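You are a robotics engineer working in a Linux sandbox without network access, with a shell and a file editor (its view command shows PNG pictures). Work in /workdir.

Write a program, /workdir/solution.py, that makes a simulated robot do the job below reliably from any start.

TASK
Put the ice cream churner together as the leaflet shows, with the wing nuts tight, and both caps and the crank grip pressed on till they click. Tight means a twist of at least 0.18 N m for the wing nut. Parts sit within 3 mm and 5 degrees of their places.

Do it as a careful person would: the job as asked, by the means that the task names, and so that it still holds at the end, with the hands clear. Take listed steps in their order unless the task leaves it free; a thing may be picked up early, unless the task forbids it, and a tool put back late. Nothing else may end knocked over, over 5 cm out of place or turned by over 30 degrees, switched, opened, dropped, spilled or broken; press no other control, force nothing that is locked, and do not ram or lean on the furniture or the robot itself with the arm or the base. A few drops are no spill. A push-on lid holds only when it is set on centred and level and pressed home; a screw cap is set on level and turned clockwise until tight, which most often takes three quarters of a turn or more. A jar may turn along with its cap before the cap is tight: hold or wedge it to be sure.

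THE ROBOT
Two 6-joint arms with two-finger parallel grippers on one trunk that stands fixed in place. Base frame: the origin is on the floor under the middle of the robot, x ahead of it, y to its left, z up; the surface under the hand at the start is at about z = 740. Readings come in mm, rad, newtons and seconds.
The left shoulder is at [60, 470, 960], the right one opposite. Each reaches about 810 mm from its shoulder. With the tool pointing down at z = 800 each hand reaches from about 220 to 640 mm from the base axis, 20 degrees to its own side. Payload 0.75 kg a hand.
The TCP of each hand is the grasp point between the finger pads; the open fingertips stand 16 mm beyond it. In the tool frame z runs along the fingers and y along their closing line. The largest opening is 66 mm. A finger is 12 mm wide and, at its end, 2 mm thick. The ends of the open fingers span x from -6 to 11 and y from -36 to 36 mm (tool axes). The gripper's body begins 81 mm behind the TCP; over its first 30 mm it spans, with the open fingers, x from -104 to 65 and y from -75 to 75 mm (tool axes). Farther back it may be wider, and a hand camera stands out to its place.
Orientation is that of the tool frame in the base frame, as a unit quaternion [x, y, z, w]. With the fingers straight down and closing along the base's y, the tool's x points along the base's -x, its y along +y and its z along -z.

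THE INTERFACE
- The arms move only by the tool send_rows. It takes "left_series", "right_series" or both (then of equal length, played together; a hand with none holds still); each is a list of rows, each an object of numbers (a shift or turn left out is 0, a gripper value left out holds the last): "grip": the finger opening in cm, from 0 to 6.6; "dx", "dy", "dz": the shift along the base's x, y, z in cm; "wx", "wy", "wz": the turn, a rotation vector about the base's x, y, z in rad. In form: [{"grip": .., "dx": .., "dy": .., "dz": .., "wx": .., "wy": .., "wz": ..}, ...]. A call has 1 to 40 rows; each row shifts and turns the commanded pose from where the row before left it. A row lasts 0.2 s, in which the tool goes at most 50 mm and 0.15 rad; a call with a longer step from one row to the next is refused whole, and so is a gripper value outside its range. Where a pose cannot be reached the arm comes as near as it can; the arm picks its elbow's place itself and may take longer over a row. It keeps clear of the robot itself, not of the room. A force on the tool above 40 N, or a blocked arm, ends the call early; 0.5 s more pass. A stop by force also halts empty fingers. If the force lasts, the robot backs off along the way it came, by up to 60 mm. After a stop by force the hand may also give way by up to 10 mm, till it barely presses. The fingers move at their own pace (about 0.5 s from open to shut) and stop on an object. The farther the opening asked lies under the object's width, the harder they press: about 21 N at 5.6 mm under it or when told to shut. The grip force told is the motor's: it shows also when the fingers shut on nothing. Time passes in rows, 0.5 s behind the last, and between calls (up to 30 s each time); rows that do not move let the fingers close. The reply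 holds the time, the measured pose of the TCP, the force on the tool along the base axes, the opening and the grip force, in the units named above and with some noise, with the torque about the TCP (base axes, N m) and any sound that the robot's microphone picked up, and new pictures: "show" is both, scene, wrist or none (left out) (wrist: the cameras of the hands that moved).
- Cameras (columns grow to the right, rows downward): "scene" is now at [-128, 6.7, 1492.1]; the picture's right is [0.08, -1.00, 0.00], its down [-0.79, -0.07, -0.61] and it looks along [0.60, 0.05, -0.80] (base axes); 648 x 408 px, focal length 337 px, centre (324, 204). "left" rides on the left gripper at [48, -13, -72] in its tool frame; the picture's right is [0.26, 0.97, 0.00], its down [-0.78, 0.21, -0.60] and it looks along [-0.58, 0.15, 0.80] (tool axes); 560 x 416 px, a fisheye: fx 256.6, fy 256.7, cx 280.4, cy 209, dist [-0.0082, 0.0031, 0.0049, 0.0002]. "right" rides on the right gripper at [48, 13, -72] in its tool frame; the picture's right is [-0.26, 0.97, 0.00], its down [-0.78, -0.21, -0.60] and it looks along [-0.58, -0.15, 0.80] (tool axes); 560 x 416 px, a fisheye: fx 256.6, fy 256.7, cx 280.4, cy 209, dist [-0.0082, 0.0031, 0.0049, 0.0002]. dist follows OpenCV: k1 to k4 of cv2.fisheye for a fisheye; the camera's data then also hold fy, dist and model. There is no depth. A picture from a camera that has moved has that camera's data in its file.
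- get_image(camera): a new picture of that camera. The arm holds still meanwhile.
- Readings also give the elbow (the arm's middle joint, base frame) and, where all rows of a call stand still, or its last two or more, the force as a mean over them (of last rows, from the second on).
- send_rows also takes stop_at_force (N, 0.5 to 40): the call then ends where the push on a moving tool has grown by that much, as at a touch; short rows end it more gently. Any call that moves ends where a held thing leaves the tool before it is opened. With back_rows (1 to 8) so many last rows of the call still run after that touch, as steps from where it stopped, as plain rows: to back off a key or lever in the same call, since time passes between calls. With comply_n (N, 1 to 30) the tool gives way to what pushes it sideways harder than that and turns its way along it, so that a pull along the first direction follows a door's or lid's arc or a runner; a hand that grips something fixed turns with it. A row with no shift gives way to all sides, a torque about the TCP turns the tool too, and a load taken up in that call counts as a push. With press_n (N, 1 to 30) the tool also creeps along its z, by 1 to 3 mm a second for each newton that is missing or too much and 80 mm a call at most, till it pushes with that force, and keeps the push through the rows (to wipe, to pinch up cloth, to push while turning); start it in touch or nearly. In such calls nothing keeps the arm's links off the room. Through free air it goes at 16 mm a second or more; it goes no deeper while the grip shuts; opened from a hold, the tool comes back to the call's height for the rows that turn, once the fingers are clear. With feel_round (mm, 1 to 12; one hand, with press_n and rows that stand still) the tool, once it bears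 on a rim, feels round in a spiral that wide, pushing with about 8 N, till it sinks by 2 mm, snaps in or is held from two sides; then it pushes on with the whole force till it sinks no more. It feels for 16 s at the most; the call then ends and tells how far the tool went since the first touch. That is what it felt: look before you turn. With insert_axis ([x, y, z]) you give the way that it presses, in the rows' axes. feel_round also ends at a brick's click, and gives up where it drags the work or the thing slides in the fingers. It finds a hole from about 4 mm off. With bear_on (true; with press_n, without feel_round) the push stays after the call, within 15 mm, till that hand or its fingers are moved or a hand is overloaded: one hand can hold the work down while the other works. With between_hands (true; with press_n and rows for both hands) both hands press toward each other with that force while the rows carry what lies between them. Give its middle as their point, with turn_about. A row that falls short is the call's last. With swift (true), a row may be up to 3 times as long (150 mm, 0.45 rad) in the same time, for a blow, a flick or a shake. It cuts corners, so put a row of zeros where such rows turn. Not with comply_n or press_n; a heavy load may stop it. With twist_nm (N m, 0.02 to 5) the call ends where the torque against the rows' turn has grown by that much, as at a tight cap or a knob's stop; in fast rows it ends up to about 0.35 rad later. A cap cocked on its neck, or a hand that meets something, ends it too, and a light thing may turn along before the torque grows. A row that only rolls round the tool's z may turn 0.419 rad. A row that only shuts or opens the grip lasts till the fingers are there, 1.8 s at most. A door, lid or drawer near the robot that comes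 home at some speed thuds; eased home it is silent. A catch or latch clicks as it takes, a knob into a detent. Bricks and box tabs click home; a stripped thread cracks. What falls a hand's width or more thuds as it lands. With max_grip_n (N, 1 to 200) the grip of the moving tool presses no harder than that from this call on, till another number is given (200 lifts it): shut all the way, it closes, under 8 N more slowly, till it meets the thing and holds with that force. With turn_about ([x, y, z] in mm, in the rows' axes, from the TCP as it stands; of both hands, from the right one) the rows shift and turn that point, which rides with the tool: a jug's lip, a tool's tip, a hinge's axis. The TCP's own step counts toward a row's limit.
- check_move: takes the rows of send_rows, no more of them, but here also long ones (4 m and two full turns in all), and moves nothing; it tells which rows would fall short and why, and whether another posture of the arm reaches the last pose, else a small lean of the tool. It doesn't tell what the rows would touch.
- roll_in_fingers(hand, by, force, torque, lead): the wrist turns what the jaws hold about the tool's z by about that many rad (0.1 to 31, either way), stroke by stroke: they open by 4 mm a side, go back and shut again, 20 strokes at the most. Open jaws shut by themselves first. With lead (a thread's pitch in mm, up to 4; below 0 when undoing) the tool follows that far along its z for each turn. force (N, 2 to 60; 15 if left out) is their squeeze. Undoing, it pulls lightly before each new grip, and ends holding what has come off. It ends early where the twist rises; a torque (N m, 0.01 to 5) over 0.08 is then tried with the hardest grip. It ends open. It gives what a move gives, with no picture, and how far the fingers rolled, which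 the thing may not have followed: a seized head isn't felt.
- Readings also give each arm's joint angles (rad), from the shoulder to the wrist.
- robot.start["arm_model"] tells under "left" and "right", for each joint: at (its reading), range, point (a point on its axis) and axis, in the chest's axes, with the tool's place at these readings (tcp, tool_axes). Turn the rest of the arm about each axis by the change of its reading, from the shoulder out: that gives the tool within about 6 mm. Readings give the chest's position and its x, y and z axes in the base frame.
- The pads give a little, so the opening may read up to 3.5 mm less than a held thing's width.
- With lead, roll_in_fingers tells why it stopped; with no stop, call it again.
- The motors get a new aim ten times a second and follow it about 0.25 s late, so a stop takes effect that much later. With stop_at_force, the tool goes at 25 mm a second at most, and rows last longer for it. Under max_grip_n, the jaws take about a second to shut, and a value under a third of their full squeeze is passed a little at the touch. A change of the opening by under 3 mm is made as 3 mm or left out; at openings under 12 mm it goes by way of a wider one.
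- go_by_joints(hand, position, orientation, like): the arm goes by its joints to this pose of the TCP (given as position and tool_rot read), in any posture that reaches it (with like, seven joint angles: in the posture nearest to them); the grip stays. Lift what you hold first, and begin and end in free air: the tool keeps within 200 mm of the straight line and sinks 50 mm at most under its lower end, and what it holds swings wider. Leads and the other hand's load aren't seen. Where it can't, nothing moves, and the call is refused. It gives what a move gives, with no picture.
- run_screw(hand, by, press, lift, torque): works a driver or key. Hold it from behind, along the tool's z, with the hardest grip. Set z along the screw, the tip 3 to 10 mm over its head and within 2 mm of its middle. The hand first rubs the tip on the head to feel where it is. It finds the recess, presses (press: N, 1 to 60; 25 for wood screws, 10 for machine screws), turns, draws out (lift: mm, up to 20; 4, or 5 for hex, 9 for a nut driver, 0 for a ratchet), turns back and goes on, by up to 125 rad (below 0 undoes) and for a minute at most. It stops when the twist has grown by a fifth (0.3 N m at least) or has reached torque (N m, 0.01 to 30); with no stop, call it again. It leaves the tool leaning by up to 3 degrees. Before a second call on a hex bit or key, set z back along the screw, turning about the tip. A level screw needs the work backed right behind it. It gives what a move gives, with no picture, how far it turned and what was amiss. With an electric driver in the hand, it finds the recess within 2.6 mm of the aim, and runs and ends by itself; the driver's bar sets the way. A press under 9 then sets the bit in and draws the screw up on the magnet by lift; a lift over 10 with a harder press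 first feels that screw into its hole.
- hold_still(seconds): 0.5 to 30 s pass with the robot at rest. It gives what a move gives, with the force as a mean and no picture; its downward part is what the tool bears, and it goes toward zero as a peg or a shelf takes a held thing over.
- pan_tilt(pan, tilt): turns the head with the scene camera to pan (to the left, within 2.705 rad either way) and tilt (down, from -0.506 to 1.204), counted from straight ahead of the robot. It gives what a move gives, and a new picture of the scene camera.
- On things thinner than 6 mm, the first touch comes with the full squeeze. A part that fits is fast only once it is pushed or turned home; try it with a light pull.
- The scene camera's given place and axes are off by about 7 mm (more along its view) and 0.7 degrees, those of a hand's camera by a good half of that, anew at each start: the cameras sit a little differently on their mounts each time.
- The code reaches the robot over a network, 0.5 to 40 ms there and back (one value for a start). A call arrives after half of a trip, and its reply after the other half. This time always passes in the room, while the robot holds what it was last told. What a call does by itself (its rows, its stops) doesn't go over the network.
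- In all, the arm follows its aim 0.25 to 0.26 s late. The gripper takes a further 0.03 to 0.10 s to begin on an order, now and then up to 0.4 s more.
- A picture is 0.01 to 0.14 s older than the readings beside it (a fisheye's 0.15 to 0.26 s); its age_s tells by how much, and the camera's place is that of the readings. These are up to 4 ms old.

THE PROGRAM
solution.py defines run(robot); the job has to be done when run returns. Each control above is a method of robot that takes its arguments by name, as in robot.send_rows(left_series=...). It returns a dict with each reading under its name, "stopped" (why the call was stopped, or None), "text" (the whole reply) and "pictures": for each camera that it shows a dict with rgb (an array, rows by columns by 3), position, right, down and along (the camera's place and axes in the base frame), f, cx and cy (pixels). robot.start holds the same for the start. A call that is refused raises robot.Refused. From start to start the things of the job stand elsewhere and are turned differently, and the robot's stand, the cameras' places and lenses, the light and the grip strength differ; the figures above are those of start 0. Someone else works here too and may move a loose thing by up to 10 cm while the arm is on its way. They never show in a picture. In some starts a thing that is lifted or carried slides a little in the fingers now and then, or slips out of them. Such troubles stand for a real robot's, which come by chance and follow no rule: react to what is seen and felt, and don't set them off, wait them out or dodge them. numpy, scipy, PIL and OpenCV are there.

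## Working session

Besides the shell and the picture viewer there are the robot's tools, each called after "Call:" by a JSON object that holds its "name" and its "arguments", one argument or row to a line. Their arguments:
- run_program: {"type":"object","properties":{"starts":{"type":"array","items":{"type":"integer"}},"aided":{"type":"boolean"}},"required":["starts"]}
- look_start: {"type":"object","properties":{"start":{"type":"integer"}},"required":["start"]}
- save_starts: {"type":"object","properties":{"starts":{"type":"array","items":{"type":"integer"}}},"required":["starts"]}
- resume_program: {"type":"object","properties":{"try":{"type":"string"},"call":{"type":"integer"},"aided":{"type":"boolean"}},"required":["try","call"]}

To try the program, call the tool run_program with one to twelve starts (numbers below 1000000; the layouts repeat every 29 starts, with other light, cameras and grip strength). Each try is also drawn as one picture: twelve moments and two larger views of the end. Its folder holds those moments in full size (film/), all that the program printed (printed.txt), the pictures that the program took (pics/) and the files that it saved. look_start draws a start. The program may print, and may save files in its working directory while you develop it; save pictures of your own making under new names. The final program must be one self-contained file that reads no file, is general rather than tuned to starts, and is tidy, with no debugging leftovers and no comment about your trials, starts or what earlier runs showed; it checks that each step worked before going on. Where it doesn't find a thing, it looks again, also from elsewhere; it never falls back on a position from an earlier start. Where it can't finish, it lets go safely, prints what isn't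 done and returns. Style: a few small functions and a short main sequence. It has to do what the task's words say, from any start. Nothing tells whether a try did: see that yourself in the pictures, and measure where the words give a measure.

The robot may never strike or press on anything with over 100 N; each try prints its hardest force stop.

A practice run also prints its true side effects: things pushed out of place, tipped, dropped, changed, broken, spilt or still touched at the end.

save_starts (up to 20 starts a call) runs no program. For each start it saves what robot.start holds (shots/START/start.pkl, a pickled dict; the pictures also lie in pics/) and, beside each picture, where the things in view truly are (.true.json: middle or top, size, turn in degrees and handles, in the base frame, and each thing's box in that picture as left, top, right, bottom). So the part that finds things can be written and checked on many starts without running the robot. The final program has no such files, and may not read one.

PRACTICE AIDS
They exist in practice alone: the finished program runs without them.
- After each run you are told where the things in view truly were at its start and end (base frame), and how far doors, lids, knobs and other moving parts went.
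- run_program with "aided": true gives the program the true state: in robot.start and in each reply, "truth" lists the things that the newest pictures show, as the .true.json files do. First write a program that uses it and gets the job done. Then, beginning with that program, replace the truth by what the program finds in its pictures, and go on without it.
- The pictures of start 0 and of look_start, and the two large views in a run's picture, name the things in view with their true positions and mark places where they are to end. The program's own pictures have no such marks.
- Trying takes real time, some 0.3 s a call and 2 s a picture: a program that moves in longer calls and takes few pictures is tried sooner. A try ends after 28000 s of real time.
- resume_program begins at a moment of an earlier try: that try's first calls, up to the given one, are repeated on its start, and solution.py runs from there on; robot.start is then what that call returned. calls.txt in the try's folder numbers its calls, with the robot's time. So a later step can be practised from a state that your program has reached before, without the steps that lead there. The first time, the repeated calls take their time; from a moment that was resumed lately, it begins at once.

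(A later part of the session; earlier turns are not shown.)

```bash
cd /workdir && cat src/plan.py
```

```text
from things import *
from arm import *


# ---------------------------------------------------------------- room to move

def skin(x0, x1, y0, y1, z0, z1):
    axes = [np.linspace(a, b, int((b - a) / 17) + 2) for a, b in ((x0, x1), (y0, y1), (z0, z1))]
    points = np.stack(np.meshgrid(*axes), -1).reshape(-1, 3)
    return points[((points == (x0, y0, z0)) | (points == (x1, y1, z1))).any(1)]


BODY = np.r_[skin(-28, 28, -76, 76, -125, -78), skin(-108, -45, -28, 28, -150, -85),
             skin(30, 66, -30, 30, -110, -70), skin(-40, 40, -40, 40, -280, -150)]
DECK = (180, 850)  # how far ahead and how high up the hands keep off the robot's own deck
FINGER = np.r_[Shape(Hull(WEDGE), spacing=5).points, WEDGE, KNUCKLE]


def finger_points(opening):
    finger = FINGER + Y * np.reshape(opening, (-1, 1, 1)) / 2
    return np.concatenate([finger, finger * (1, -1, 1)], 1)


def carried(poses, points):
    return np.float32(points) @ np.float32(poses[..., :3, :3]).swapaxes(-1, -2) + np.float32(poses[..., None, :3, 3])


def raised(poses, height):
    return frame(Z * height) @ poses


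class Relief:
    """How high things stand all over the table."""

    CELL = 1.5

    def __init__(self, table, things):
        leaflet = cv2.dilate(np.minimum(np.cumsum(table.leaflet, 0) * CELL * 1.8, 265), np.ones((3, 3)))
        fixed = np.where(GROUND[..., 0] < DECK[0], DECK[1], TABLE + leaflet)
        self.heights = cv2.resize(np.float32(fixed), None, fx=CELL / self.CELL, fy=CELL / self.CELL)
        for thing in things:
            points = apply(thing.pose, np.r_[thing.shape.points, thing.shape.filling])
            np.maximum.at(self.heights.ravel(), self.cells(points), np.float32(points[:, 2]))
        self.widened = {}

    def cells(self, points):
        rows, columns = (np.clip((points[..., i] - GROUND[0, 0, i]) / self.CELL + 0.5, 0, size - 1).astype(np.int32)
                         for i, size in enumerate(self.heights.shape))
        return rows * self.heights.shape[1] + columns

    def room(self, points, margin):
        """How far the lowest of the points is above everything within the margin around it."""
        if margin not in self.widened:
            disc = cv2.getStructuringElement(cv2.MORPH_ELLIPSE, (round(margin / self.CELL) * 2 + 1,) * 2)
            self.widened[margin] = cv2.dilate(self.heights, disc)
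        return (points[..., 2] - self.widened[margin].take(self.cells(points))).min(-1)

    def crowding(self, tools, openings, roomy=5):
        """The cost of having the hand at these poses: infinite where it would touch something."""
        body, fingers = carried(tools, BODY), carried(tools, finger_points(openings))
        fits = (self.room(body, 10) > 3) & (self.room(fingers, 1.5) > -0.5)
        return np.where(fits, 0.4 * (self.room(body, 20) < 10) + 0.6 * (self.room(fingers, roomy) < -0.5), np.inf)


def strain(arm, tools, rise):
    """The cost of the postures for these tool poses: infinite if the arm cannot also rise from there."""
    spare = np.minimum(leeway(arm.angles(tools)), leeway(arm.angles(raised(tools, rise))))
    tilt = np.arccos(np.clip(-tools[..., 2, 2], -1, 1))
    return np.where((spare > 0.04) & (tilt < 1.25), tilt ** 2 + 0.08 / np.maximum(spare, 0.04), np.inf)


# ---------------------------------------------------------------- grasps

AROUND = np.radians(np.arange(0, 360, 10))
RISES = {"tub": 90, "pack": 120, "can": 135, "dasher": 140, "lid": 90}


Pinch = namedtuple("Pinch", "frame width cost askew", defaults=(0.0, (0, 0, 0)))


def pinches(kind):
    """Where a thing may be pinched (y is the closing line), and how far askew the fingers may come at it."""
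    def across(point, bearing):
        return frame(point, Z * (bearing - np.pi / 2))

    def around(height, width):
        return [Pinch(across(Z * height, bearing), width) for bearing in AROUND[:18]]

    def wall(radius, height, width):
        return [Pinch(across((*polar(radius, bearing), height), bearing), width) for bearing in AROUND]

    def end_to_end(height, length):
        return [Pinch(frame((0, 2 * up, height), X * up * np.pi / 2), length, 3, (lean, 0, askew))
                for up in (1, -1) for lean in (0, -0.12, 0.12) for askew in (0, -0.25, 0.25)]

    slants = np.arange(-2, 3) * 0.3
    return {
        "tub": wall(74, 70, 9) + [Pinch(across((x, 0, 77), np.pi / 2), 22, 1) for x in (92, -92)],
        "can": wall(41.5, 103, 2), "dasher": around(130, 10), "lid": around(19, 25.4),
        "pack": [Pinch(across((*polar(56.5, along), 86 - 8 * abs(lean)), along), 21, 4 * abs(along), (lean, 0, askew))
                 for along in (0, -0.25, 0.25) for lean in slants for askew in slants],
        "bridge": [Pinch(across(point, bearing), width, cost, (0, 0, askew)) for askew in (0, -0.25, 0.25)
                   for point, bearing, width, cost in (((0, -27, 7), 0, 30, 0), ((25, 0, 7), np.pi / 2, 34, 1),
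                                                       ((-25, 0, 7), np.pi / 2, 34, 1))],
        "large gear": around(15, 21), "small gear": around(15, 19), "grip": around(26, 19) + end_to_end(22.5, 45),
        "black cap": around(9.5, 17.6), "white cap": around(9.5, 15),
        "nut": [Pinch(across(Z * 15, 0), 34), Pinch(across(Z * 7.5, np.pi / 2), 14), *end_to_end(5.6, 11.2)]}[kind]


class Grasps:
    """All the ways to hold a kind of thing: the tool's pose in its frame, before and after the fingers square it."""

    def __init__(self, kind):
        self.kind = kind
        tilts = np.radians(np.arange(-180, 180, 5 if kind in ("nut", "bridge") else 10))
        turns = [turned(Y, tilt) @ flip @ frame(-PINCH) for flip in quarters(2) for tilt in tilts]
        rows = [(p.frame @ frame(turn=p.askew) @ turn, p.frame @ turn, p.width, p.cost, norm(p.askew))
                for p in pinches(kind) for turn in turns]
        self.poses, self.squared, self.widths, costs, askew = map(np.array, zip(*rows))
        self.costs, self.openings = costs + 7 * askew, np.minimum(self.widths + 12 + 30 * askew, OPEN)
        self.askew, by_the_hub = askew, (self.squared[:, 2, 2] < -0.999) & (self.widths < 15)
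        if kind == "nut":  # the wings' tips lie so low that only nearly upright fingers are sure to catch them
            self.costs += 6 * (1.69 - np.arccos(-self.squared[:, 2, 2].clip(-1, 1))) ** 2 * (self.widths > 30)
        self.final = np.where(by_the_hub | (kind != "nut"), 0, np.inf)

    def own_costs(self, table, pose, holds):
        """What each grasp costs with only the thing itself and the table top in the way."""
        pose = frame((400, 0, pose[2, 3]), pose[:3, :3])
        tools, costs = pose @ holds, np.full(len(holds), np.inf)
        down = (tools[:, 2, 2] < -0.3) & (abs((pose @ self.squared)[:, 2, 1]) < 0.4)
        costs[down] = Relief(table, [Thing(self.kind, pose)]).crowding(tools[down], self.openings[down], 3)
        return costs + self.costs

    def efforts(self, arms, poses, holds, own, relief=None):
        """The cost of each grasp by each arm, for the thing at each of the poses."""
        tools = poses[:, None] @ holds[np.isfinite(own)]
        costs = np.full((len(poses), len(arms), len(own)), np.inf)
        costs[..., np.isfinite(own)] = np.stack([strain(a, tools, RISES.get(self.kind, 70)) for a in arms], 1)
        costs += own
        for chunk in np.array_split(np.argwhere(np.isfinite(costs)), 1 + costs.size // 6000) if relief else ():
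            pose, _, grasp = chunk.T
            costs[tuple(chunk.T)] += relief.crowding(poses[pose] @ holds[grasp], self.openings[grasp])
        return costs


grasps_for = cache(Grasps)


# ---------------------------------------------------------------- routes

REGRASP = 4.0
Route = namedtuple("Route", "cost arm grasp places costs")


def free_spots(table, thing, others, stance, count=350):
    """Poses on the table, in the given stance, where there is room for the thing, with their costs."""
    free = np.uint8(table.vacant).copy()
    for other in others:
        outline = cv2.convexHull(np.float32(apply(other.pose, other.shape.points)[:, 1::-1] - GROUND[0, 0, ::-1]))
        cv2.fillConvexPoly(free, np.int32(outline / CELL), 0)
    space = cv2.distanceTransform(free, cv2.DIST_L2, 5) * CELL
    tries = np.random.default_rng(0).uniform((250, -1, 0), (660, 1, 2 * np.pi), (3000, 3))
    tries[:, 1] *= 200 + 380 * tries[:, 1] ** 4
    middle = frame(apply(stance, thing.shape.middle) * (-1, -1, 0)) @ stance
    spots = np.array([upright(*spot, 0) @ middle for spot in tries])
    room = on_plan(space, carried(spots, thing.shape.filling[:80])).min(1)
    spots, room = spots[room > 22][:count], room[room > 22][:count]
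    return spots, np.maximum(55 - room, 0) / 20


def pick_costs(arms, table, thing, relief):
    """What it costs each arm to pick a thing up by each grasp."""
    thing.square_up()
    grasps = grasps_for(thing.kind)
    own = grasps.own_costs(table, thing.pose, grasps.poses)
    return grasps.efforts(arms, thing.pose[None], grasps.poses, own, relief)[0]


def route(arms, table, thing, others, goals, reserved=()):
    """The best way to take a thing toward one of its goals, setting it down on the way if need be."""
    grasps, relief = grasps_for(thing.kind), Relief(table, others)
    picks, standing = pick_costs(arms, table, thing, relief), grasps.own_costs(table, upright(0, 0), grasps.squared)
    puts = grasps.efforts(arms, goals, grasps.squared, standing + grasps.final, relief).min(0, initial=np.inf)
    relief, places, costs = Relief(table, [*others, *reserved]), [goals], [np.zeros(len(goals))]
    totals, stances = picks + puts, [upright(0, 0)]
    if lean_of(thing.pose) > 0.7:
        stances += [upright(0, 0, z=TABLE + 7.4 * np.sin(abs(lean))) @ turned(X, lean)
                    for lean in (-0.33, 0.33, -0.48, 0.48) if thing.kind == "nut"] + [thing.pose]
    puts = np.minimum(puts, 6 * REGRASP)
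    for stance in stances:
        spots, fees = free_spots(table, thing, [*others, *reserved], stance)
        fees += REGRASP + 3 * min(lean_of(stance), 1)
        onward = 6 * REGRASP
        if totals.min() > picks.min() + fees.min(initial=np.inf):
            own = grasps.own_costs(table, stance, grasps.squared)
            own[(picks.min(0) > picks.min() + 5) & (grasps.costs > 1.5)] = np.inf
            there = grasps.efforts(arms, spots, grasps.squared, own, relief)
            for _ in range(2):
                onward = (there + puts).min((1, 2))
                detours = (there + (fees + onward)[:, None, None]).min(0)
                puts = np.minimum(puts, detours)
            totals = np.minimum(totals, picks + detours)
        places.append(spots)
        costs.append(fees + onward)
    arm, grasp = np.unravel_index(totals.argmin(), totals.shape)
    costs[0] += grasps.final[grasp]
    return Route(totals.min(), arms[arm], grasp, np.concatenate(places), np.concatenate(costs))


def best_place(arm, thing, hold, opening, relief, way):
    """The index of the place on a route that suits the way the thing is now held, or None."""
    tools = way.places @ hold
    costs = way.costs + strain(arm, tools, RISES.get(thing.kind, 70))
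    costs[np.isfinite(costs)] += relief.crowding(tools[np.isfinite(costs)], opening)
    return costs.argmin() if np.isfinite(costs.min()) else None


def distance_to(starts, ends, points):
    """How near each stretch on the table comes to the points."""
    along, offsets = (ends - starts)[:, None], points[:, :2] - starts[:, None]
    shares = np.clip((offsets * along).sum(2) / np.maximum((along * along).sum(2), 1), 0, 1)
    return np.linalg.norm(offsets - shares[..., None] * along, axis=2).min(1)


def churner_at(site):
    """The room that the churner takes up there, whichever way round its bridge goes."""
    return [Thing("tub", site)] + [Thing("bridge", raised(site, POST_TOP) @ turn) for turn in quarters(2)]


def work_site(arms, table, tub, others, inertia=3):
    """Where the tub should stand for both arms to work on it, and the things that are in its way there."""
    here = np.r_[tub.pose[:2, 3], yaw_of(tub.pose)]
    sites = lattice((280, -150, here[2] - 1.5), (480, 200, here[2] - 1), 10).reshape(-1, 3)
    sites = np.r_[[here], np.concatenate([sites + Z * turn for turn in np.arange(0, 3.1, 0.15)])]
    shoulders = np.array([shoulder(side)[:2] for side in SIDES])[:, None]
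    studs = np.array([np.linalg.norm(sites[:, :2] + polar(post, sites[:, 2]) - shoulders, axis=2)
                      for post in (POST, -POST)])
    middle = np.linalg.norm(sites[:, :2] - shoulders, axis=2)
    costs = (np.maximum(studs.min(1).max(0) - 510, 0) / 15) ** 2 + (np.maximum(middle - 520, 0) ** 2).sum(0) / 45 ** 2
    nut_side = int(sum(t.middle[1] for t in others if t.kind == "nut") < 0)
    costs += np.clip(studs[:, nut_side].max(0) - 515, 0, 25) / 2
    costs += 100 * (on_plan(cv2.distanceTransform(table.open, cv2.DIST_L2, 5), sites[None])[0] * CELL < 85)
    costs[1:] += inertia + np.linalg.norm(sites[1:] - here, axis=1) / 150 + abs(sites[1:, 2] - here[2])
    starts = np.broadcast_to(here[:2], (len(sites), 2))
    blocks = np.array([distance_to(starts, sites[:, :2], apply(t.pose, t.shape.filling[:40])) < 112 for t in others])
    blocks[:, 0] = False

    def effort(thing, around):
        return pick_costs(arms, table, thing, Relief(table, around)).min()

    fees = [100 if t.kind in ("rest", "bridge") else 2.5 + 8 * (effort(t, [tub]) > 3) for t in others]
    checked = set()
    while (best := (costs + fees @ blocks).argmin()) not in checked:
        checked.add(best)
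        site, alike = upright(*sites[best]), np.linalg.norm((sites - sites[best]) * (1, 1, 60), axis=1) < 16
        for i, thing in enumerate(others):
            if thing.kind != "rest" and norm(thing.middle[:2] - site[:2, 3]) < 200 and not blocks[i, best]:
                blocks[i, alike] |= effort(thing, churner_at(site)) > max(effort(thing, []) + 1.5, 3)
    return upright(*sites[best]), [t for t, block in zip(others, blocks[:, best]) if block]


# ---------------------------------------------------------------- a pack that has fallen over

STUB, STAGES = np.array([56.4, 0, 97.9]), np.linspace(0, 1, 8)
CORNERS = np.array([(6.8, 0, 14.7), (-1.3, 0, 14.5)])  # where the fingertips' two corners pinch


def raisings(pack):
    """The ways to raise a lying pack by the stub on its top: its poses and the tool's, stage by stage, and fees."""
    along, up = pack.pose[:3, 2], np.pi * (pack.pose[2, 0] > 0)
    hinge, poses = np.cross(along, Z), []
    for ahead, aside, stage in product((-70, -30, 20, 80, 140), (0, -50, 50), STAGES):
        pose = turned(hinge, stage * np.pi / 2) @ pack.pose
        shift = apply(pack.pose, STUB) + (ahead * along + aside * hinge) * stage - apply(pose, STUB)
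        poses.append(frame((*shift[:2], TABLE - apply(pose, pack.shape.points)[:, 2].min())) @ pose)
    styles = np.array(list(product((0, -0.3, 0.3, -0.6, 0.6), (0.85, 1.1, 1.35), (0.05, 0.3, 0.8), (0, 1))))
    holds = [[frame(STUB, Z * (up + sway)) @ turned(Y, np.pi - lean) @ frame(turn=Z * np.pi * flip)
              @ frame(-CORNERS[int(flip)]) for lean in np.linspace(first - 0.15 * flip, last, len(STAGES))]
             for sway, first, last, flip in styles]
    poses = np.reshape(poses, (-1, len(STAGES), 4, 4))
    return poses, poses[:, None] @ np.array(holds), abs(styles) @ (2, 0.6, -1.5, 0) + 1


def path_costs(arms, paths, relief, opening):
    """What it costs each arm to take the tool along each of the paths."""
    costs = np.stack([strain(arm, paths, 40).mean(-1) for arm in arms], -1)
    costs[np.stack([abs(np.diff(arm.angles(paths)[..., 5])).max(-1) > 1 for arm in arms], -1)] = np.inf
    ways = np.argwhere(np.isfinite(costs).any(-1))
    for chunk in np.array_split(ways, 1 + len(ways) // 300):
        crowding = relief.crowding(paths[tuple(chunk.T)].reshape(-1, 4, 4), opening)
        costs[tuple(chunk.T)] += crowding.reshape(len(chunk), len(STAGES)).mean(1)[:, None]
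    return costs


def sweep_costs(table, pack, stages, relief):
    """What it costs to take a pack through each row of poses."""
    points = carried(stages[:, 1:], pack.shape.points[::9])
    clear = (relief.room(points, 3).min(1) > -1) & (on_plan(table.vacant, points[:, -1]).min(1) > 0.5)
    length = np.linalg.norm(points[:, -1] - points[:, 0], axis=2).mean(1)
    return np.where(clear, length / 150 + 2 * (relief.room(points, 18) < -1).mean(1), np.inf)


def best_raising(arms, table, pack, relief):
    """The cost of the best way to raise a lying pack, the arm for it and the index of the way."""
    poses, tools, fees = raisings(pack)
    costs = path_costs(arms, tools, relief, 24) + (sweep_costs(table, pack, poses, relief)[:, None] + fees)[..., None]
    *way, arm = np.unravel_index(costs.argmin(), costs.shape)
    return costs.min(), arms[arm], tuple(way)


def shoves(pack):
    """The ways to push a lying pack round by a corner: its poses and the tool's, stage by stage."""
    middle, along, poses, paths = np.r_[pack.middle[:2], TABLE + 9], pack.pose[:3, 2] * (1, 1, 0), [], []
    tools = np.array([tool_pose(0 * Z, heading, tilt, roll) @ frame(-PINCH)
                      for heading in AROUND[::3] for tilt in (0, 0.3, 0.6, 0.9) for roll in (0, np.pi)])
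    for end, side, angle in product((1, -1), (1, -1), (0.5, 1.0)):
        hub, corner = middle - end * 40 * along, middle + end * 34 * along + side * 47 * np.cross(Z, along)
        moves = np.array([frame(hub, Z * -end * side * angle * stage) @ frame(-hub) for stage in STAGES])
        tips = [corner + side * 16 * np.cross(Z, along)] + [apply(move, corner) for move in moves[1:]]
        poses.append(moves @ pack.pose)
        paths.append(np.array([frame(tip) for tip in tips]) @ tools[:, None])
    return np.array(poses), np.array(paths)


def best_shove(arms, table, pack, relief):
    """The cost of the best push toward where a lying pack can be raised, the arm for it and the index of the way."""
    def onward(pose):
        far = min(norm(apply(pose, Z * 130)[:2] - shoulder(arm.side)[:2]) for arm in arms)
        return min(best_raising(arms, table, Thing("pack", pose), relief)[0], 6) + max(far - 480, 0) / 20

    poses, paths = shoves(pack)
    costs = path_costs(arms, paths, relief, 0) + sweep_costs(table, pack, poses, relief)[:, None, None]
    costs += np.array([onward(pose) for pose in poses[:, -1]])[:, None, None]
    costs += Relief(table, [pack]).crowding(paths[:, :, 0].reshape(-1, 4, 4), 0).reshape(len(paths), -1, 1)
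    *way, arm = np.unravel_index(costs.argmin(), costs.shape)
    return costs.min(), arms[arm], tuple(way)
```

```bash
cd /workdir && export OMP_NUM_THREADS=1 OPENBLAS_NUM_THREADS=1 && grep -n "carry.*grip" runs/052_start49/printed.txt | head -3 && sed -n "$(grep -n 'STATE 944' runs/052_start49/printed.txt | cut -d: -f1),+60p" runs/052_start49/printed.txt; RAW=1 PAD=20 python3 v.py 052_start49 grip 948 957 1013
```

```text
453:carry 944 grip right 2.04 [ 531.98 -377.52  749.5 ]
496:carry 1010 grip right 2.05 [ 534.19 -377.57  749.72]
539:carry 1079 grip right 2.07 [ 534.42 -377.04  749.62]
STATE 944 real 2726 s cpu 232 s rss 431
carry 944 grip right 2.04 [ 531.98 -377.52  749.5 ]
  see 948 grip 0.59 [ 1.65  0.44  0.28 -0.   -0.02  0.38]
  shut 17.9 19 [0.76 0.55 0.98] 30.2
  hold 957 0.52 [ 0.6   0.68  0.11  0.11 -0.13  0.42] 17.9
  hold 960 0.48 [-0.01 -0.06  0.37  0.18  0.19  0.04] 17.9
  hold 962 0.52 [-0.18 -0.38  0.48 -0.33  0.39 -0.03] 17.9
  hold 964 0.6 [ 0.31  0.41 -0.66  0.31 -0.64 -0.26] 17.9
  churner 0.5 [0.28 0.52 0.03 0.04 0.   0.07] 1
  see 964 large gear 0.65 [-0.02 -0.16  0.04  0.05  0.04  0.12]
  hold 969 0.61 [-0.1   0.03 -0.05 -0.01  0.12 -0.4 ] 17.9
  over 24 [ 0.04  0.7  22.92  0.13  0.4  -0.45]
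  sink 11.0 [ 1.79  2.54 19.65  1.07 -0.06 -0.4 ] [0.6, -1.1, 6.9]
  push [ 0.04  0.3  19.92  0.19 -0.12  0.12]
  hold 973 0.6 [-0.03  0.    0.03  0.03  0.05 -0.4 ] 17.9
  over 24 [ 0.12  0.11 23.48 -0.    0.13 -0.17]
  sink 11.0 [ 2.1   2.36 19.96  1.13 -0.3  -0.58] [1.0, -1.4, 5.8]
  push [ 0.37  0.5  19.92  0.1  -0.13 -0.14]
  hold 977 0.59 [ 0.03 -0.    0.01 -0.01 -0.04 -0.41] 17.9
  over 24 [-0.74 -0.64 23.86 -0.08 -0.1  -0.4 ]
  sink 11.0 [ 1.19  2.59 19.76  1.1   0.1  -0.6 ] [-2.5, 0.0, 5.0]
  push [-0.16  0.54 20.08  0.1  -0.06 -0.13]
  hold 981 0.6 [-0.01  0.    0.03  0.02  0.05  0.25] 17.9
  over 24 [ 0.11 -0.35 23.68  0.09  0.07  0.27]
  sink 11.0 [ 1.67  1.84 20.04  1.13 -0.23 -0.23] [0.8, 0.0, 5.9]
  push [ 0.01 -0.05 19.93  0.03  0.06 -0.25]
  hold 986 0.58 [ 0.05 -0.04  0.02 -0.06 -0.1   0.17] 17.9
  over 24 [-0.33  0.06 24.51 -0.27 -0.22  0.17]
  sink 11.0 [ 1.35  2.02 20.    1.14 -0.03 -0.34] [-0.8, -1.2, 6.0]
  push [-0.03  0.13 19.78  0.18 -0.07 -0.03]
  hold 990 0.58 [ 0.06 -0.01  0.04  0.02 -0.07  0.22] 17.9
  over 24 [ 0.1   0.82 23.89  0.22 -0.04  0.17]
  sink 11.0 [ 1.56  1.77 19.89  1.18 -0.04 -0.46] [0.7, -0.6, 5.5]
  push [-0.75 -0.33 19.97  0.12  0.05 -0.04]
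  hold 995 0.6 [-0.12  0.05 -0.1  -0.02  0.15 -0.47] 17.9
  over 24 [-0.66 -0.43 23.98 -0.02  0.04 -0.4 ]
  sink 11.0 [ 1.95  2.42 19.75  1.06 -0.19 -0.38] [-0.5, -0.1, 5.6]
  push [ 0.61  0.59 19.94  0.19  0.04 -0.15]
  hold 999 0.6 [-0.02 -0.    0.    0.    0.05  0.37] 17.9
  over 24 [-0.34 -0.26 23.86  0.03  0.02  0.38]
  sink 11.0 [ 1.69  1.86 19.76  1.15 -0.11 -0.19] [1.4, -0.9, 6.3]
  push [ 0.69  0.43 20.03  0.21  0.02 -0.31]
Trying again: the grip does not go in. @ 1001
STATE 1010 real 2997 s cpu 237 s rss 431
carry 1010 grip right 2.05 [ 534.19 -377.57  749.72]
  see 1013 grip 0.6 [-0.33 -1.91 -0.19  0.    0.02 -0.07]
  shut 17.9 19 [0.07 0.68 0.96] 29.6
  hold 1020 0.53 [-0.05  0.64 -0.11  0.19  0.19  0.35] 17.9
  hold 1023 0.49 [ 0.21 -0.39  0.5  -1.   -0.37 -0.2 ] 17.9
  hold 1025 0.51 [-0.22 -0.36  0.29 -0.39  0.43 -0.13] 17.9
  hold 1027 0.6 [ 0.23  0.43 -0.68  0.3  -0.54 -0.4 ] 17.9
  churner 0.4 [ 0.23 -0.08 -0.08  0.02 -0.   -0.34] 2
  see 1027 large gear 0.63 [-0.43  0.23  0.08  0.01  0.03 -2.4 ]
  hold 1030 0.62 [ 0.01 -0.01  0.   -0.02 -0.02 -0.37] 17.9
  over 24 [-0.33 -0.68 24.03 -0.04  0.37 -0.21]
  sink 11.0 [ 1.5   2.   19.71  1.2  -0.12 -0.23] [0.0, -1.0, 6.9]
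  push [ 0.25  0.35 19.79  0.28  0.09 -0.26]
  hold 1035 0.6 [-0.01 -0.    0.   -0.    0.01 -0.4 ] 17.9
  over 24 [-0.38  0.41 23.53 -0.04 -0.03 -0.25]
  sink 11.0 [ 2.09  2.76 19.8   1.   -0.32 -0.37] [-1.2, -2.2, 6.2]
  push [ 0.53  0.63 19.82  0.14 -0.04 -0.07]
```

View /workdir/tmp/a.png

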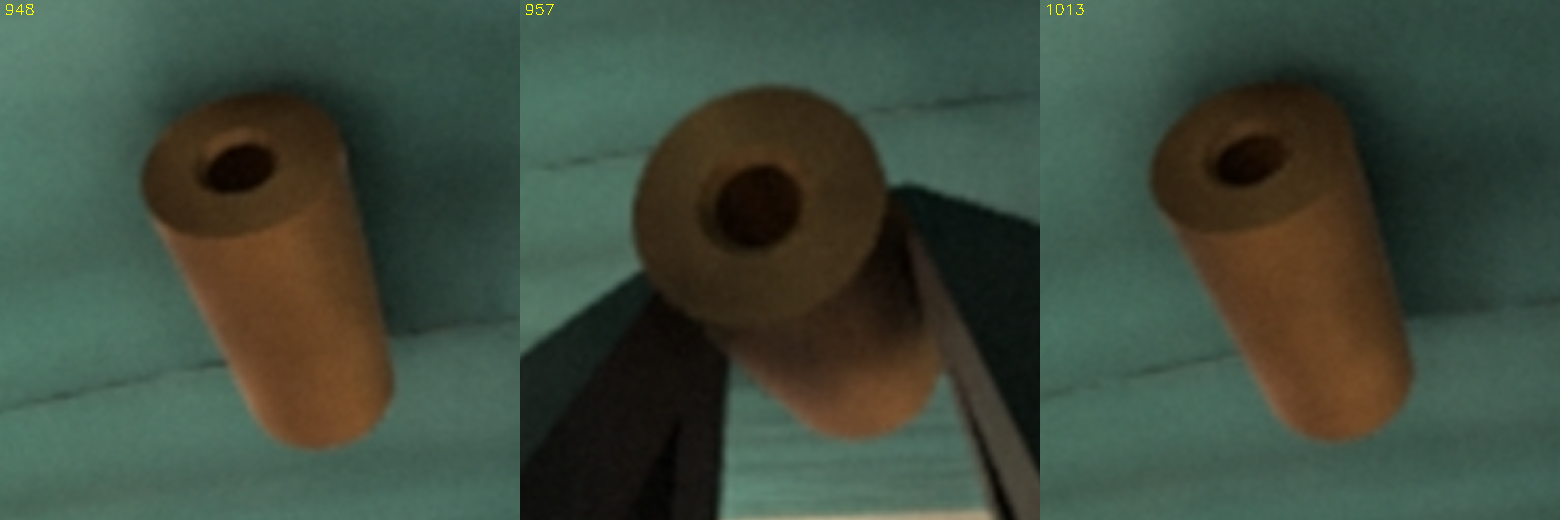

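```bash
cd /workdir && cat src/view.py src/shapes.py | head -280; ls runs | tail -40
```

```text
from shapes import *


# ---------------------------------------------------------------- pictures

TINTS = {  # log red/green, log blue/green and log green against the table top: mean and scatter
    "table": ((0, 0, 0), (0.09, 0.07, 1.2)), "wood": ((0.66, -0.4, -0.15), (0.17, 0.15, 0.6)),
    "blue": ((-0.44, 0.38, -0.2), (0.2, 0.12, 0.6)), "red": ((1.35, -0.05, -0.7), (0.35, 0.15, 0.6)),
    "brass": ((0.42, -0.24, 0.45), (0.13, 0.08, 0.45)), "white": ((0.36, 0, 0.65), (0.13, 0.08, 0.3)),
    "steel": ((0.32, 0.03, 0.2), (0.13, 0.08, 0.7)), "dark": ((0.36, 0.02, -0.65), (0.13, 0.08, 0.35))}


class View:
    """One picture, with its lens and the pose of its camera."""

    def __init__(self, picture, pose=None):
        self.picture, self.rgb, self.likeness, self.maps = picture, picture["rgb"], {}, None
        self.focal = np.array([picture["f"], picture.get("fy", picture["f"])])
        self.centre = np.array([picture["cx"], picture["cy"]]) - 0.5
        self.dist = picture.get("dist")
        self.pose, self.arm = self.stated(picture) if pose is None else pose, None
        self.tone = cv2.GaussianBlur(np.sqrt(self.rgb.astype(np.float32) + 8), (0, 0), 0.6)
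        self.clear = np.ones(self.rgb.shape[:2], np.uint8)
        if self.dist is not None:
            self.clear = cv2.circle(self.clear * 0, tuple(self.centre.astype(int)), 272, 1, -1)

    @staticmethod
    def stated(picture):
        axes = Rotation.from_matrix(np.array([picture[k] for k in ("right", "down", "along")]).T)
        return frame(picture["position"], axes.as_matrix())

    def bend(self, angle):
        return angle * (1 + sum(k * angle ** (2 * i + 2) for i, k in enumerate(self.dist)))

    def pixels(self, points):
        p = apply(inv(self.pose), points)
        if self.dist is None:
            return p[..., :2] / np.maximum(p[..., 2:], 1e-3) * self.focal + self.centre
        side = np.maximum(np.hypot(p[..., :1], p[..., 1:2]), 1e-9)
        return p[..., :2] / side * self.bend(np.arctan2(side, p[..., 2:])) * self.focal + self.centre

    def rays(self, pixels):
        p = (np.asarray(pixels, float) - self.centre) / self.focal
        side = np.maximum(np.linalg.norm(p, axis=-1, keepdims=True), 1e-9)
        angle = np.arctan(side) if self.dist is None else side * side / self.bend(side)
        return np.concatenate([p / side * np.sin(angle), np.cos(angle)], -1) @ self.pose[:3, :3].T

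    def cover(self, points, border=5):
        """Marks the outline around these points as not clear."""
        outline = cv2.convexHull(np.int32(np.round(self.pixels(points))))
        cv2.polylines(cv2.fillConvexPoly(self.clear, outline, 0), [outline], True, 0, border)
        self.maps = None

    def colour(self, tint, shaded=False):
        """How much each pixel looks like that tint, from 0 to 1, in full light or in the shade."""
        if (tint, shaded) not in self.likeness:
            red, green, blue = cv2.split(np.log(cv2.GaussianBlur(np.float32(self.rgb), (0, 0), 0.7) + 4))
            colours = np.dstack([red - green, blue - green, green])
            places = self.on_level(lattice((0, 0), green.shape, 3)[..., ::-1], TABLE)
            ahead = (abs(places[..., :2] - (500, 0)) < (280, 700)).all(2)
            near = colours[::3, ::3][((self.clear > 0) & (green > 3.7))[::3, ::3] & ahead]
            top = np.array([-0.38, -0.08, 0])
            for width in (0.2, 0.15, 0.1, 0.07):
                top = np.median(np.r_[near[np.linalg.norm((near - top)[:, :2], axis=1) < width], [top]], 0)
            mean, scatter = np.float32(TINTS[tint] + shaded * np.array([-0.6 * Z, (0.03, 0.03, 0.3)]))
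            distance = (((colours - np.float32(top) - mean) / scatter) ** 2).sum(2)
            self.likeness[tint, shaded] = np.uint8(255 * np.exp(-distance / 2) + 0.5)
        return self.likeness[tint, shaded] / np.float32(255)

    def on_level(self, pixels, z):
        """Where these pixels meet the level plane at height z."""
        rays = self.rays(pixels)
        return self.pose[:3, 3] + rays * (z - self.pose[2, 3]) / np.minimum(rays[..., 2:], -0.02)


def sample(image, pixels):
    spots = np.float32(pixels).reshape(-1, pixels.shape[-2], 2)
    values = cv2.remap(image, spots, None, cv2.INTER_LINEAR, borderMode=cv2.BORDER_CONSTANT)
    return values.reshape(pixels.shape[:-1] + image.shape[2:])


def visible_edges(view, shape, pose, others=(), most=500):
    """The indices of the edge points of a posed shape that the view shows."""
    eye = apply(inv(pose), view.pose[:3, 3])
    index = shape.showing(eye)
    index = index[sample(view.clear, view.pixels(apply(pose, shape.points[index]))) > 0] if len(index) else index
    index = index[::1 + len(index) // (2 * most)]
    for other, place in [(shape, pose), *others]:
        there = inv(place) @ pose
        lifted = shape.points[index] + 0.45 * unit(shape.faces[index].sum(1))
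        index = index[~other.blocks(apply(there, lifted), apply(there, eye))]
    return index[::1 + len(index) // most]


def across(view, points, pieces):
    """Pixels of edge points, the directions across their edges and the pixel lengths they stand for."""
    pixels = view.pixels(points)
    along = view.pixels(points + pieces) - pixels
    return pixels, unit(along)[:, ::-1] * (1, -1), np.linalg.norm(along, axis=1)


def contrast(view, pixels, normals, reach, step=0.5):
    """How sharply the picture changes across each edge, at offsets from -reach to reach."""
    offsets = np.arange(-reach - step, reach + 1.5 * step, step)
    line = pixels[:, None] + normals[:, None] * offsets[:, None]
    side = normals[:, None, ::-1] * (1, -1)
    tones = sum(sample(view.tone, line + side * s) for s in (-1.2, 0, 1.2)) / 3
    slope = np.linalg.norm(tones[:, 2:] - tones[:, :-2], axis=2) / (2 * step)
    return offsets[1:-1], slope * (sample(view.clear, line[:, 1:-1]) > 0)
from geom import *


# ---------------------------------------------------------------- shapes

class Solid:
    """An outline that is either swept along z or spun about z, with its edges."""

    CELL = 0.25

    def __init__(self, outline, heights=None, place=np.eye(4), hollow=False):
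        self.outline, self.heights, self.place = np.array(outline, float), heights, place
        self.hollow, self.raster = hollow, None
        side = unit(np.roll(self.outline, -1, 0) - self.outline)
        normals = side[:, ::-1] * (1, -1)
        ends, faces, sharp = self.swept(normals) if heights else self.spun(normals)
        self.ends, self.faces, self.sharp = apply(place, ends), faces @ place[:3, :3].T, sharp

    def swept(self, normals):
        low, high = (np.c_[self.outline, np.full(len(normals), z)] for z in self.heights)
        out = np.c_[normals, np.zeros(len(normals))]
        before, up = np.roll(out, 1, 0), np.tile(Z, (len(out), 1))
        ends = [(high, np.roll(high, -1, 0)), (low, np.roll(low, -1, 0)), (low, high)]
        faces = [(out, up), (out, -up), (out, before)]
        sharp = np.r_[np.ones(2 * len(out), bool), (out * before).sum(1) < 0.85]
        keep = len(out) if self.heights[0] == self.heights[1] else None
        return (np.concatenate(ends, 1).swapaxes(0, 1)[:keep],
                np.concatenate([(up, up)] if keep else faces, 1).swapaxes(0, 1), sharp[:keep])

    def spun(self, normals, count=48):
        angles = np.arange(count) * 2 * np.pi / count
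        half = np.pi / count

        def ring(point, shift=0.0):
            return np.c_[polar(point[0], angles + shift), np.full(count, point[1])]

        ends, faces, sharp = [], [], []
        for i, (a, b) in enumerate(zip(self.outline, np.roll(self.outline, -1, 0))):
            if a[0] > 0:
                ends.append((ring(a), ring(a, 2 * half)))
                faces.append((ring(normals[i], half), ring(normals[i - 1], half)))
                sharp += [normals[i] @ normals[i - 1] < 0.85] * count
            if a[0] + b[0] > 0 and abs(normals[i, 0]) > 0.1:
                ends.append((ring(a), ring(b)))
                faces.append((ring(normals[i], half), ring(normals[i], -half)))
                sharp += [False] * count
        return (np.concatenate(ends, 1).swapaxes(0, 1), np.concatenate(faces, 1).swapaxes(0, 1),
                np.array(sharp))

    def holds(self, points):
        """Which of the points lie inside."""
        corner = self.outline.min(0) - 1
        if self.raster is None:
            cells = np.round((self.outline - corner) / self.CELL).astype(np.int32)
            self.raster = cv2.fillPoly(np.zeros(cells.max(0)[::-1] + 3, np.uint8), [cells], 1) > 0
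        p = apply(inv(self.place), points)
        flat = p[..., :2] if self.heights else np.stack([np.hypot(p[..., 0], p[..., 1]), p[..., 2]], -1)
        cell = np.clip((flat - corner) / self.CELL + 0.5, 0, np.array(self.raster.shape[::-1]) - 1).astype(int)
        inside = self.raster[cell[..., 1], cell[..., 0]]
        if self.heights:
            inside &= (p[..., 2] > self.heights[0]) & (p[..., 2] < self.heights[1])
        return inside

    def blocks(self, points, eye):
        """Which of the points it hides from the eye."""
        low, high = self.ends.min((0, 1)), self.ends.max((0, 1))
        rays = unit(eye - points) + 1e-9
        a, b = (low - points) / rays, (high - points) / rays
        near, far = np.maximum(np.minimum(a, b).max(1), 1.5), np.maximum(a, b).min(1)
        hit = far > near
        if hit.any():
            steps = np.linspace(near[hit], far[hit], int(np.clip((far - near).max() / 1.0, 8, 120)))
            hit[hit] = self.holds(points[hit] + steps[..., None] * rays[hit]).any(0)
        return hit


class Hull(Solid):
    """The convex solid around some corners."""

    def __init__(self, corners):
        hull = ConvexHull(corners)
        self.planes, normals = hull.equations, hull.equations[:, :3]
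        pairs = [(i, j, np.delete(hull.simplices[i], k)) for i, near in enumerate(hull.neighbors)
                 for k, j in enumerate(near) if i < j and normals[i] @ normals[j] < 0.999]
        self.ends = np.array([hull.points[ends] for _, _, ends in pairs])
        self.faces = np.array([normals[[i, j]] for i, j, _ in pairs])
        self.sharp = self.faces.prod(1).sum(1) < 0.85

    def holds(self, points):
        return (points @ self.planes[:, :3].T + self.planes[:, 3] < 0).all(-1)


class Placed:
    """A solid moved to a pose."""

    def __init__(self, solid, pose):
        self.solid, self.back = solid, inv(pose)
        self.ends, self.faces, self.sharp = apply(pose, solid.ends), solid.faces @ pose[:3, :3].T, solid.sharp

    def blocks(self, points, eye):
        return self.solid.blocks(apply(self.back, points), apply(self.back, eye))


def spun(*profile, at=(0, 0)):
    """A turned piece from (radius, height) corners, outside upward first."""
    return Solid(profile, place=frame((*at, 0)))


def rod(radius, low, high, at=(0, 0), tip=0.0):
    top = [(radius, high - tip), (radius - tip, high)] if tip else [(radius, high)]
    return spun((0, low), (radius, low), *top, (0, high), at=at)


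def box(x0, x1, y0, y1, z0, z1, place=np.eye(4)):
    return Solid([(x0, y0), (x1, y0), (x1, y1), (x0, y1)], (z0, z1), place)


def mark(outline, z):
    """A line on an upward face, such as the rim of a hole."""
    return Solid(outline, (z, z))


class Shape:
    """Solids that make up one thing, with points strewn along their edges."""

    def __init__(self, *solids, spacing=1.5):
        self.solids = solids
        self.ends, faces, sharp = (np.concatenate([getattr(s, key) for s in solids])
                                   for key in ("ends", "faces", "sharp"))
        lengths = np.linalg.norm(self.ends[:, 1] - self.ends[:, 0], axis=1)
        counts = np.ceil(lengths / spacing).astype(int)
        self.edge = edge = np.repeat(np.arange(len(counts)), counts)
        self.share = (np.arange(len(edge)) - (np.cumsum(counts) - counts)[edge] + 0.5) / counts[edge]
        along = (self.ends[:, 1] - self.ends[:, 0])[edge]
        self.points = self.ends[edge, 0] + along * self.share[:, None]
        self.pieces = along / counts[edge, None]
        self.faces, self.sharp = faces[edge], sharp[edge]
        self.spacing, self.middle = spacing, (self.points.min(0) + self.points.max(0)) / 2

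    def holds(self, points):
        return np.any([solid.holds(points) for solid in self.solids], 0)

    @cached_property
    def filling(self):
        """Points all through its body, in random order."""
        grid = lattice(self.points.min(0) + 0.6, self.points.max(0), self.spacing * 1.2).reshape(-1, 3)
        return np.random.default_rng(0).permutation(grid[self.holds(grid)])

    def blocks(self, points, eye):
        hidden = np.zeros(len(points), bool)
        for solid in self.solids:
            hidden[~hidden] = solid.blocks(points[~hidden], eye)
        return hidden

    def showing(self, eye):
        """The indices of the edge points that face the eye."""
        facing = np.einsum("nkj,nj->nk", self.faces, eye - self.points) > 0
        return np.flatnonzero(np.where(self.sharp, facing.any(1), facing[:, 0] != facing[:, 1]))
034_start5
035_start5
036_start5
037_start0
037_start1
037_start2
037_start9
038_start2
039_start2
040_start32
040_start33
040_start35
040_start36
041_start32
041_start37
041_start39
041_start41
042_start37
042_start39
042_start41
042_start42
042_start43
042_start56
043_start10
043_start5
044_start5
045_start5
046_start5
047_start5
048_start5
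049_start10
050_start10
051_start44
051_start45
052_start46
052_start47
052_start48
052_start49
052_start50
052_start51
```

```bash
cd /workdir && cat src/tune.py src/geom.py src/hand.py
```

```text
from things import *
from arm import *


# ---------------------------------------------------------------- calibration

ERRORS = np.array([0.05] * 6 + [3, 3, 3, 0.006, 0.006, 0.001])
SURVEY = [(0.15, 290, 1000, 0, -0.3, 0), (0.05, 420, 1030, 0.35, 0.5, 0), (-0.45, 440, 1010, 0.35, 1.2, -0.9),
          (-0.5, 340, 980, 0, 2.5, 0), (-0.75, 520, 1040, 0.5, 0, 0), (-0.85, 450, 990, 0.35, -1.3, 1.2),
          (-1.1, 500, 980, 0.15, -0.4, 0), (-0.7, 360, 1020, 0.25, -2.4, -1.4)]
WANDER = np.repeat([0.8, 0.003], 3)


def find_mount(arm, views):
    """Finds how the camera sits on the hand, from the edges of the open fingers."""
    plain = [View(view.picture, camera_mount(arm.side)) for view in views]
    knuckles = [(fingers(OPEN, tuple(KNUCKLE)), np.eye(4))]
    fit = Fit(plain, fingers(OPEN), np.eye(4), camera_spread(plain[0], np.eye(4), 4, 0.007), knuckles)
    arm.mount = inv(fit.pose) @ camera_mount(arm.side)


def align(view, things, shift, swing):
    """Corrects the pose of a view by the things in it."""
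    group = Shape(*[Placed(solid, thing.pose) for thing in things for solid in thing.shape.solids], spacing=3)
    fit = Fit(view, group, np.eye(4), camera_spread(view, np.eye(4), shift, swing))
    view.pose = inv(fit.pose) @ view.pose


def calibrate(arms, views, things):
    """Adjusts the arms' errors, the views' poses and the things' poses to each other."""
    sizes = [12] * len(arms) + [6] * len(views) + [t.freedom(1, 1).shape[1] for t in things]
    slot = dict(zip(arms + views + things, np.split(np.eye(sum(sizes)), np.cumsum(sizes))))
    traces = [(v, t, Trace(v, t.shape, t.pose, solids(things, t), 120)) for v in views for t in things]
    for reach in (3, 3, 2, 2, 1.5, 1.2):
        terms = [(slot[arm], np.diag(ERRORS ** -2), -arm.errors / ERRORS ** 2) for arm in arms]
        for view in views:
            rows, weights = slot[view], np.repeat([8, 0.012], 3) ** -2
            miss = gap(view.pose, View.stated(view.picture))
            if view.arm:
                side, q = view.arm.side, view.q + view.arm.offsets
                joints = about(forward(side, q)[:3, 3] - view.pose[:3, 3]) @ jacobian(side, q)
                rows = rows - np.c_[joints, about(shoulder(side) - view.pose[:3, 3])] @ slot[view.arm]
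                miss = gap(view.pose, view.arm.pose(view.q) @ view.arm.mount)
                weights = WANDER ** -2 / (1 + norm(miss / WANDER) ** 2 / 25)
            terms.append((rows, np.diag(weights), weights * miss))
        for view, thing, trace in traces:
            if len(trace.index) > 11:
                trace.move_to(thing.pose)
                known, pull = trace.evidence(reach)
                depth = np.r_[thing.middle - view.pose[:3, 3], 0, 0, 0] * 0.03
                blind = np.eye(6) - np.outer(known @ depth, depth) / (depth @ known @ depth + 8)
                known, pull = blind @ known, blind @ pull
                carried = about(view.pose[:3, 3] - thing.pose[:3, 3]) @ slot[view]
                terms.append((thing.freedom(1, 0.02) @ slot[thing] - carried, known / 8, pull / 8))
        step = np.linalg.solve(sum(rows.T @ known @ rows for rows, known, _ in terms) + np.eye(sum(sizes)) / 100,
                               sum(rows.T @ pull for rows, _, pull in terms))
        for arm in arms:
            arm.correct(arm.errors + slot[arm] @ step)
        for view in views:
            view.pose = nudged(view.pose, slot[view] @ step)
        for thing in things:
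            thing.pose = nudged(thing.pose, thing.freedom(1, 0.02) @ slot[thing] @ step)


def find_all(views, table, kinds, things, fallen=False):
    """Adds to the known things those that are missing."""
    for shaded, kind in product((False, True), kinds):
        while sum(thing.kind == kind for thing in things) < KINDS[kind].count:
            thing = find(views, table, kind, things, KINDS[kind].stances[:None if fallen else 1], shaded)
            if not thing:
                break
            things.append(thing)
    return things


def understand(arms, scene, views):
    """Calibrates the arms by the things in their pictures, and gives the table and the things."""
    things = sorted(find_all([scene], Table([scene]), list(KINDS)[:5], []), key=lambda thing: -thing.score)
    things = things[:4] + [thing for thing in things[4:] if thing.score > 0.47]
    if not things:
        raise Lost("no parts are to be seen")
    for arm in arms:
        find_mount(arm, [view for view in views if view.arm is arm][:3])
    for swing in (0.05, 0.012):
        for view in views:
            view.pose = view.arm.pose(view.q) @ view.arm.mount
            align(view, things, 100 * swing + 3, swing)
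        calibrate(arms, [scene] + views, things)
    for view in views:
        view.pose = view.arm.pose(view.q) @ view.arm.mount
    table = Table([scene] + views)
    things = find_all([scene] + views, table, KINDS, [])
    for thing in things:
        orient(best_views(views, thing, 6), thing, solids(things, thing))
    calibrate(arms, [scene] + views, things)
    table = Table([scene] + views)
    for bridge in (thing for thing in things if thing.kind == "bridge"):
        table.avoid(bridge.middle)
    return table, things


def tour(robot, arms, move, round_=0):
    """Looks the table over with the head and with both hands, from other places in each round."""
    views = []
    for arm in arms:
        move(arm, arm.home())
    scene = View(robot.pan_tilt(pan=0, tilt=0.9)["pictures"]["scene"])
    for arm in arms:
        for stance in SURVEY:
            move(arm, arm.over(*stance + np.sin(2.0 * round_) * np.array([0.14, 0, 0, 0, 0.45, 0])))
            views.append(arm.look())
        move(arm, arm.home())
    return scene, views
from collections import namedtuple
from contextlib import suppress
from functools import cache, cached_property
from itertools import product

import cv2
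import numpy as np
from numpy.linalg import inv
from scipy.spatial import ConvexHull
from scipy.spatial.transform import Rotation

X, Y, Z = np.eye(3)
TABLE = 740.0


# ---------------------------------------------------------------- geometry

def unit(v):
    return v / np.maximum(np.linalg.norm(v, axis=-1, keepdims=True), 1e-9)


def norm(v):
    return float(np.linalg.norm(v))


def wrap(angle, period=2 * np.pi):
    return (angle + period / 2) % period - period / 2


def frame(at=(0, 0, 0), turn=(0, 0, 0)):
    """A pose (4 by 4) from a place and a rotation vector or matrix."""
    pose = np.eye(4)
    turn = np.asarray(turn, float)
    pose[:3, :3] = turn if turn.ndim == 2 else cv2.Rodrigues(turn)[0]
    pose[:3, 3] = at
    return pose


def turned(axis, angle):
    return frame(turn=axis * angle)


def apply(pose, points):
    return np.asarray(points, float) @ pose[:3, :3].T + pose[:3, 3]


def rotvec(pose):
    return Rotation.from_matrix(pose[:3, :3]).as_rotvec()


def yaw_of(pose):
    return np.arctan2(pose[1, 0], pose[0, 0])


def lean_of(pose):
    return np.arccos(np.clip(pose[2, 2], -1, 1))


def upright(x, y, yaw=0.0, z=TABLE):
    return frame((x, y, z), Z * yaw)


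def nudged(pose, step):
    """The pose shifted by step[:3] and turned about its own origin by step[3:]."""
    return frame(pose[:3, 3] + step[:3], frame(turn=step[3:])[:3, :3] @ pose[:3, :3])


def gap(a, b):
    """The step that nudges pose a onto pose b."""
    return np.r_[b[:3, 3] - a[:3, 3], rotvec(b @ inv(a))]


def polar(radius, angles):
    return np.stack([radius * np.cos(angles), radius * np.sin(angles)], -1)


def circle(radius, count=32, at=(0, 0)):
    return polar(radius, np.arange(count) * 2 * np.pi / count) + at


def lattice(low, high, step):
    return np.stack(np.meshgrid(*[np.arange(a, b, step) for a, b in zip(low, high)], indexing="ij"), -1)


def level(points, z):
    return np.concatenate([points, np.full_like(points[..., :1], z)], -1)


def about(arm):
    """Turns a step about a point into the same step about an origin that lies arm before it."""
    return np.block([[np.eye(3), np.cross(np.eye(3), arm)], [np.zeros((3, 3)), np.eye(3)]])
from shapes import *
from kine import *


# ---------------------------------------------------------------- the hand (tool frame)

PINCH = np.array([2.7, 0, 13.0])
WEDGE = [(7.6, 0, 16.7), (-2.1, 0, 16.5), (-27.4, 6.9, -53.2), (17.2, 5.6, -35), (7.6, 1.7, 16.7),
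         (-2.1, 1.7, 16.5), (17.7, 24.7, -35), (-27.4, 24, -53.2)]
KNUCKLE = [(x, y, z) for y in (6, 26.5) for x, z in
           ((17.5, -36), (24, -45), (25.5, -52), (22, -58), (18, -81), (-22, -81), (-27.4, -56))]


def camera_mount(side):
    s = SIDES[side]
    axes = np.array([[0.2565 * s, 0.9666, 0], [-0.7757, 0.2057 * s, -0.5966], [-0.5766, 0.1531 * s, 0.8025]])
    return frame((48.3, -12.8 * s, -72.1), Rotation.from_matrix(axes.T).as_matrix())


def both_fingers(corners, opening):
    return [(np.array(corners) + Y * opening / 2) * (1, s, 1) for s in (1, -1)]


@cache
def fingers(opening, piece=tuple(WEDGE)):
    return Shape(*[Hull(corners) for corners in both_fingers(piece, opening)], spacing=1.2)


def mask_fingers(view, mount, opening):
    """Marks the pixels that show the fingers as not clear."""
    for piece in (WEDGE, KNUCKLE):
        points = fingers(round(opening), tuple(piece)).points
        for finger in (points[points[:, 1] >= 0], points[points[:, 1] <= 0]):
            view.cover(apply(view.pose @ inv(mount), finger))
```

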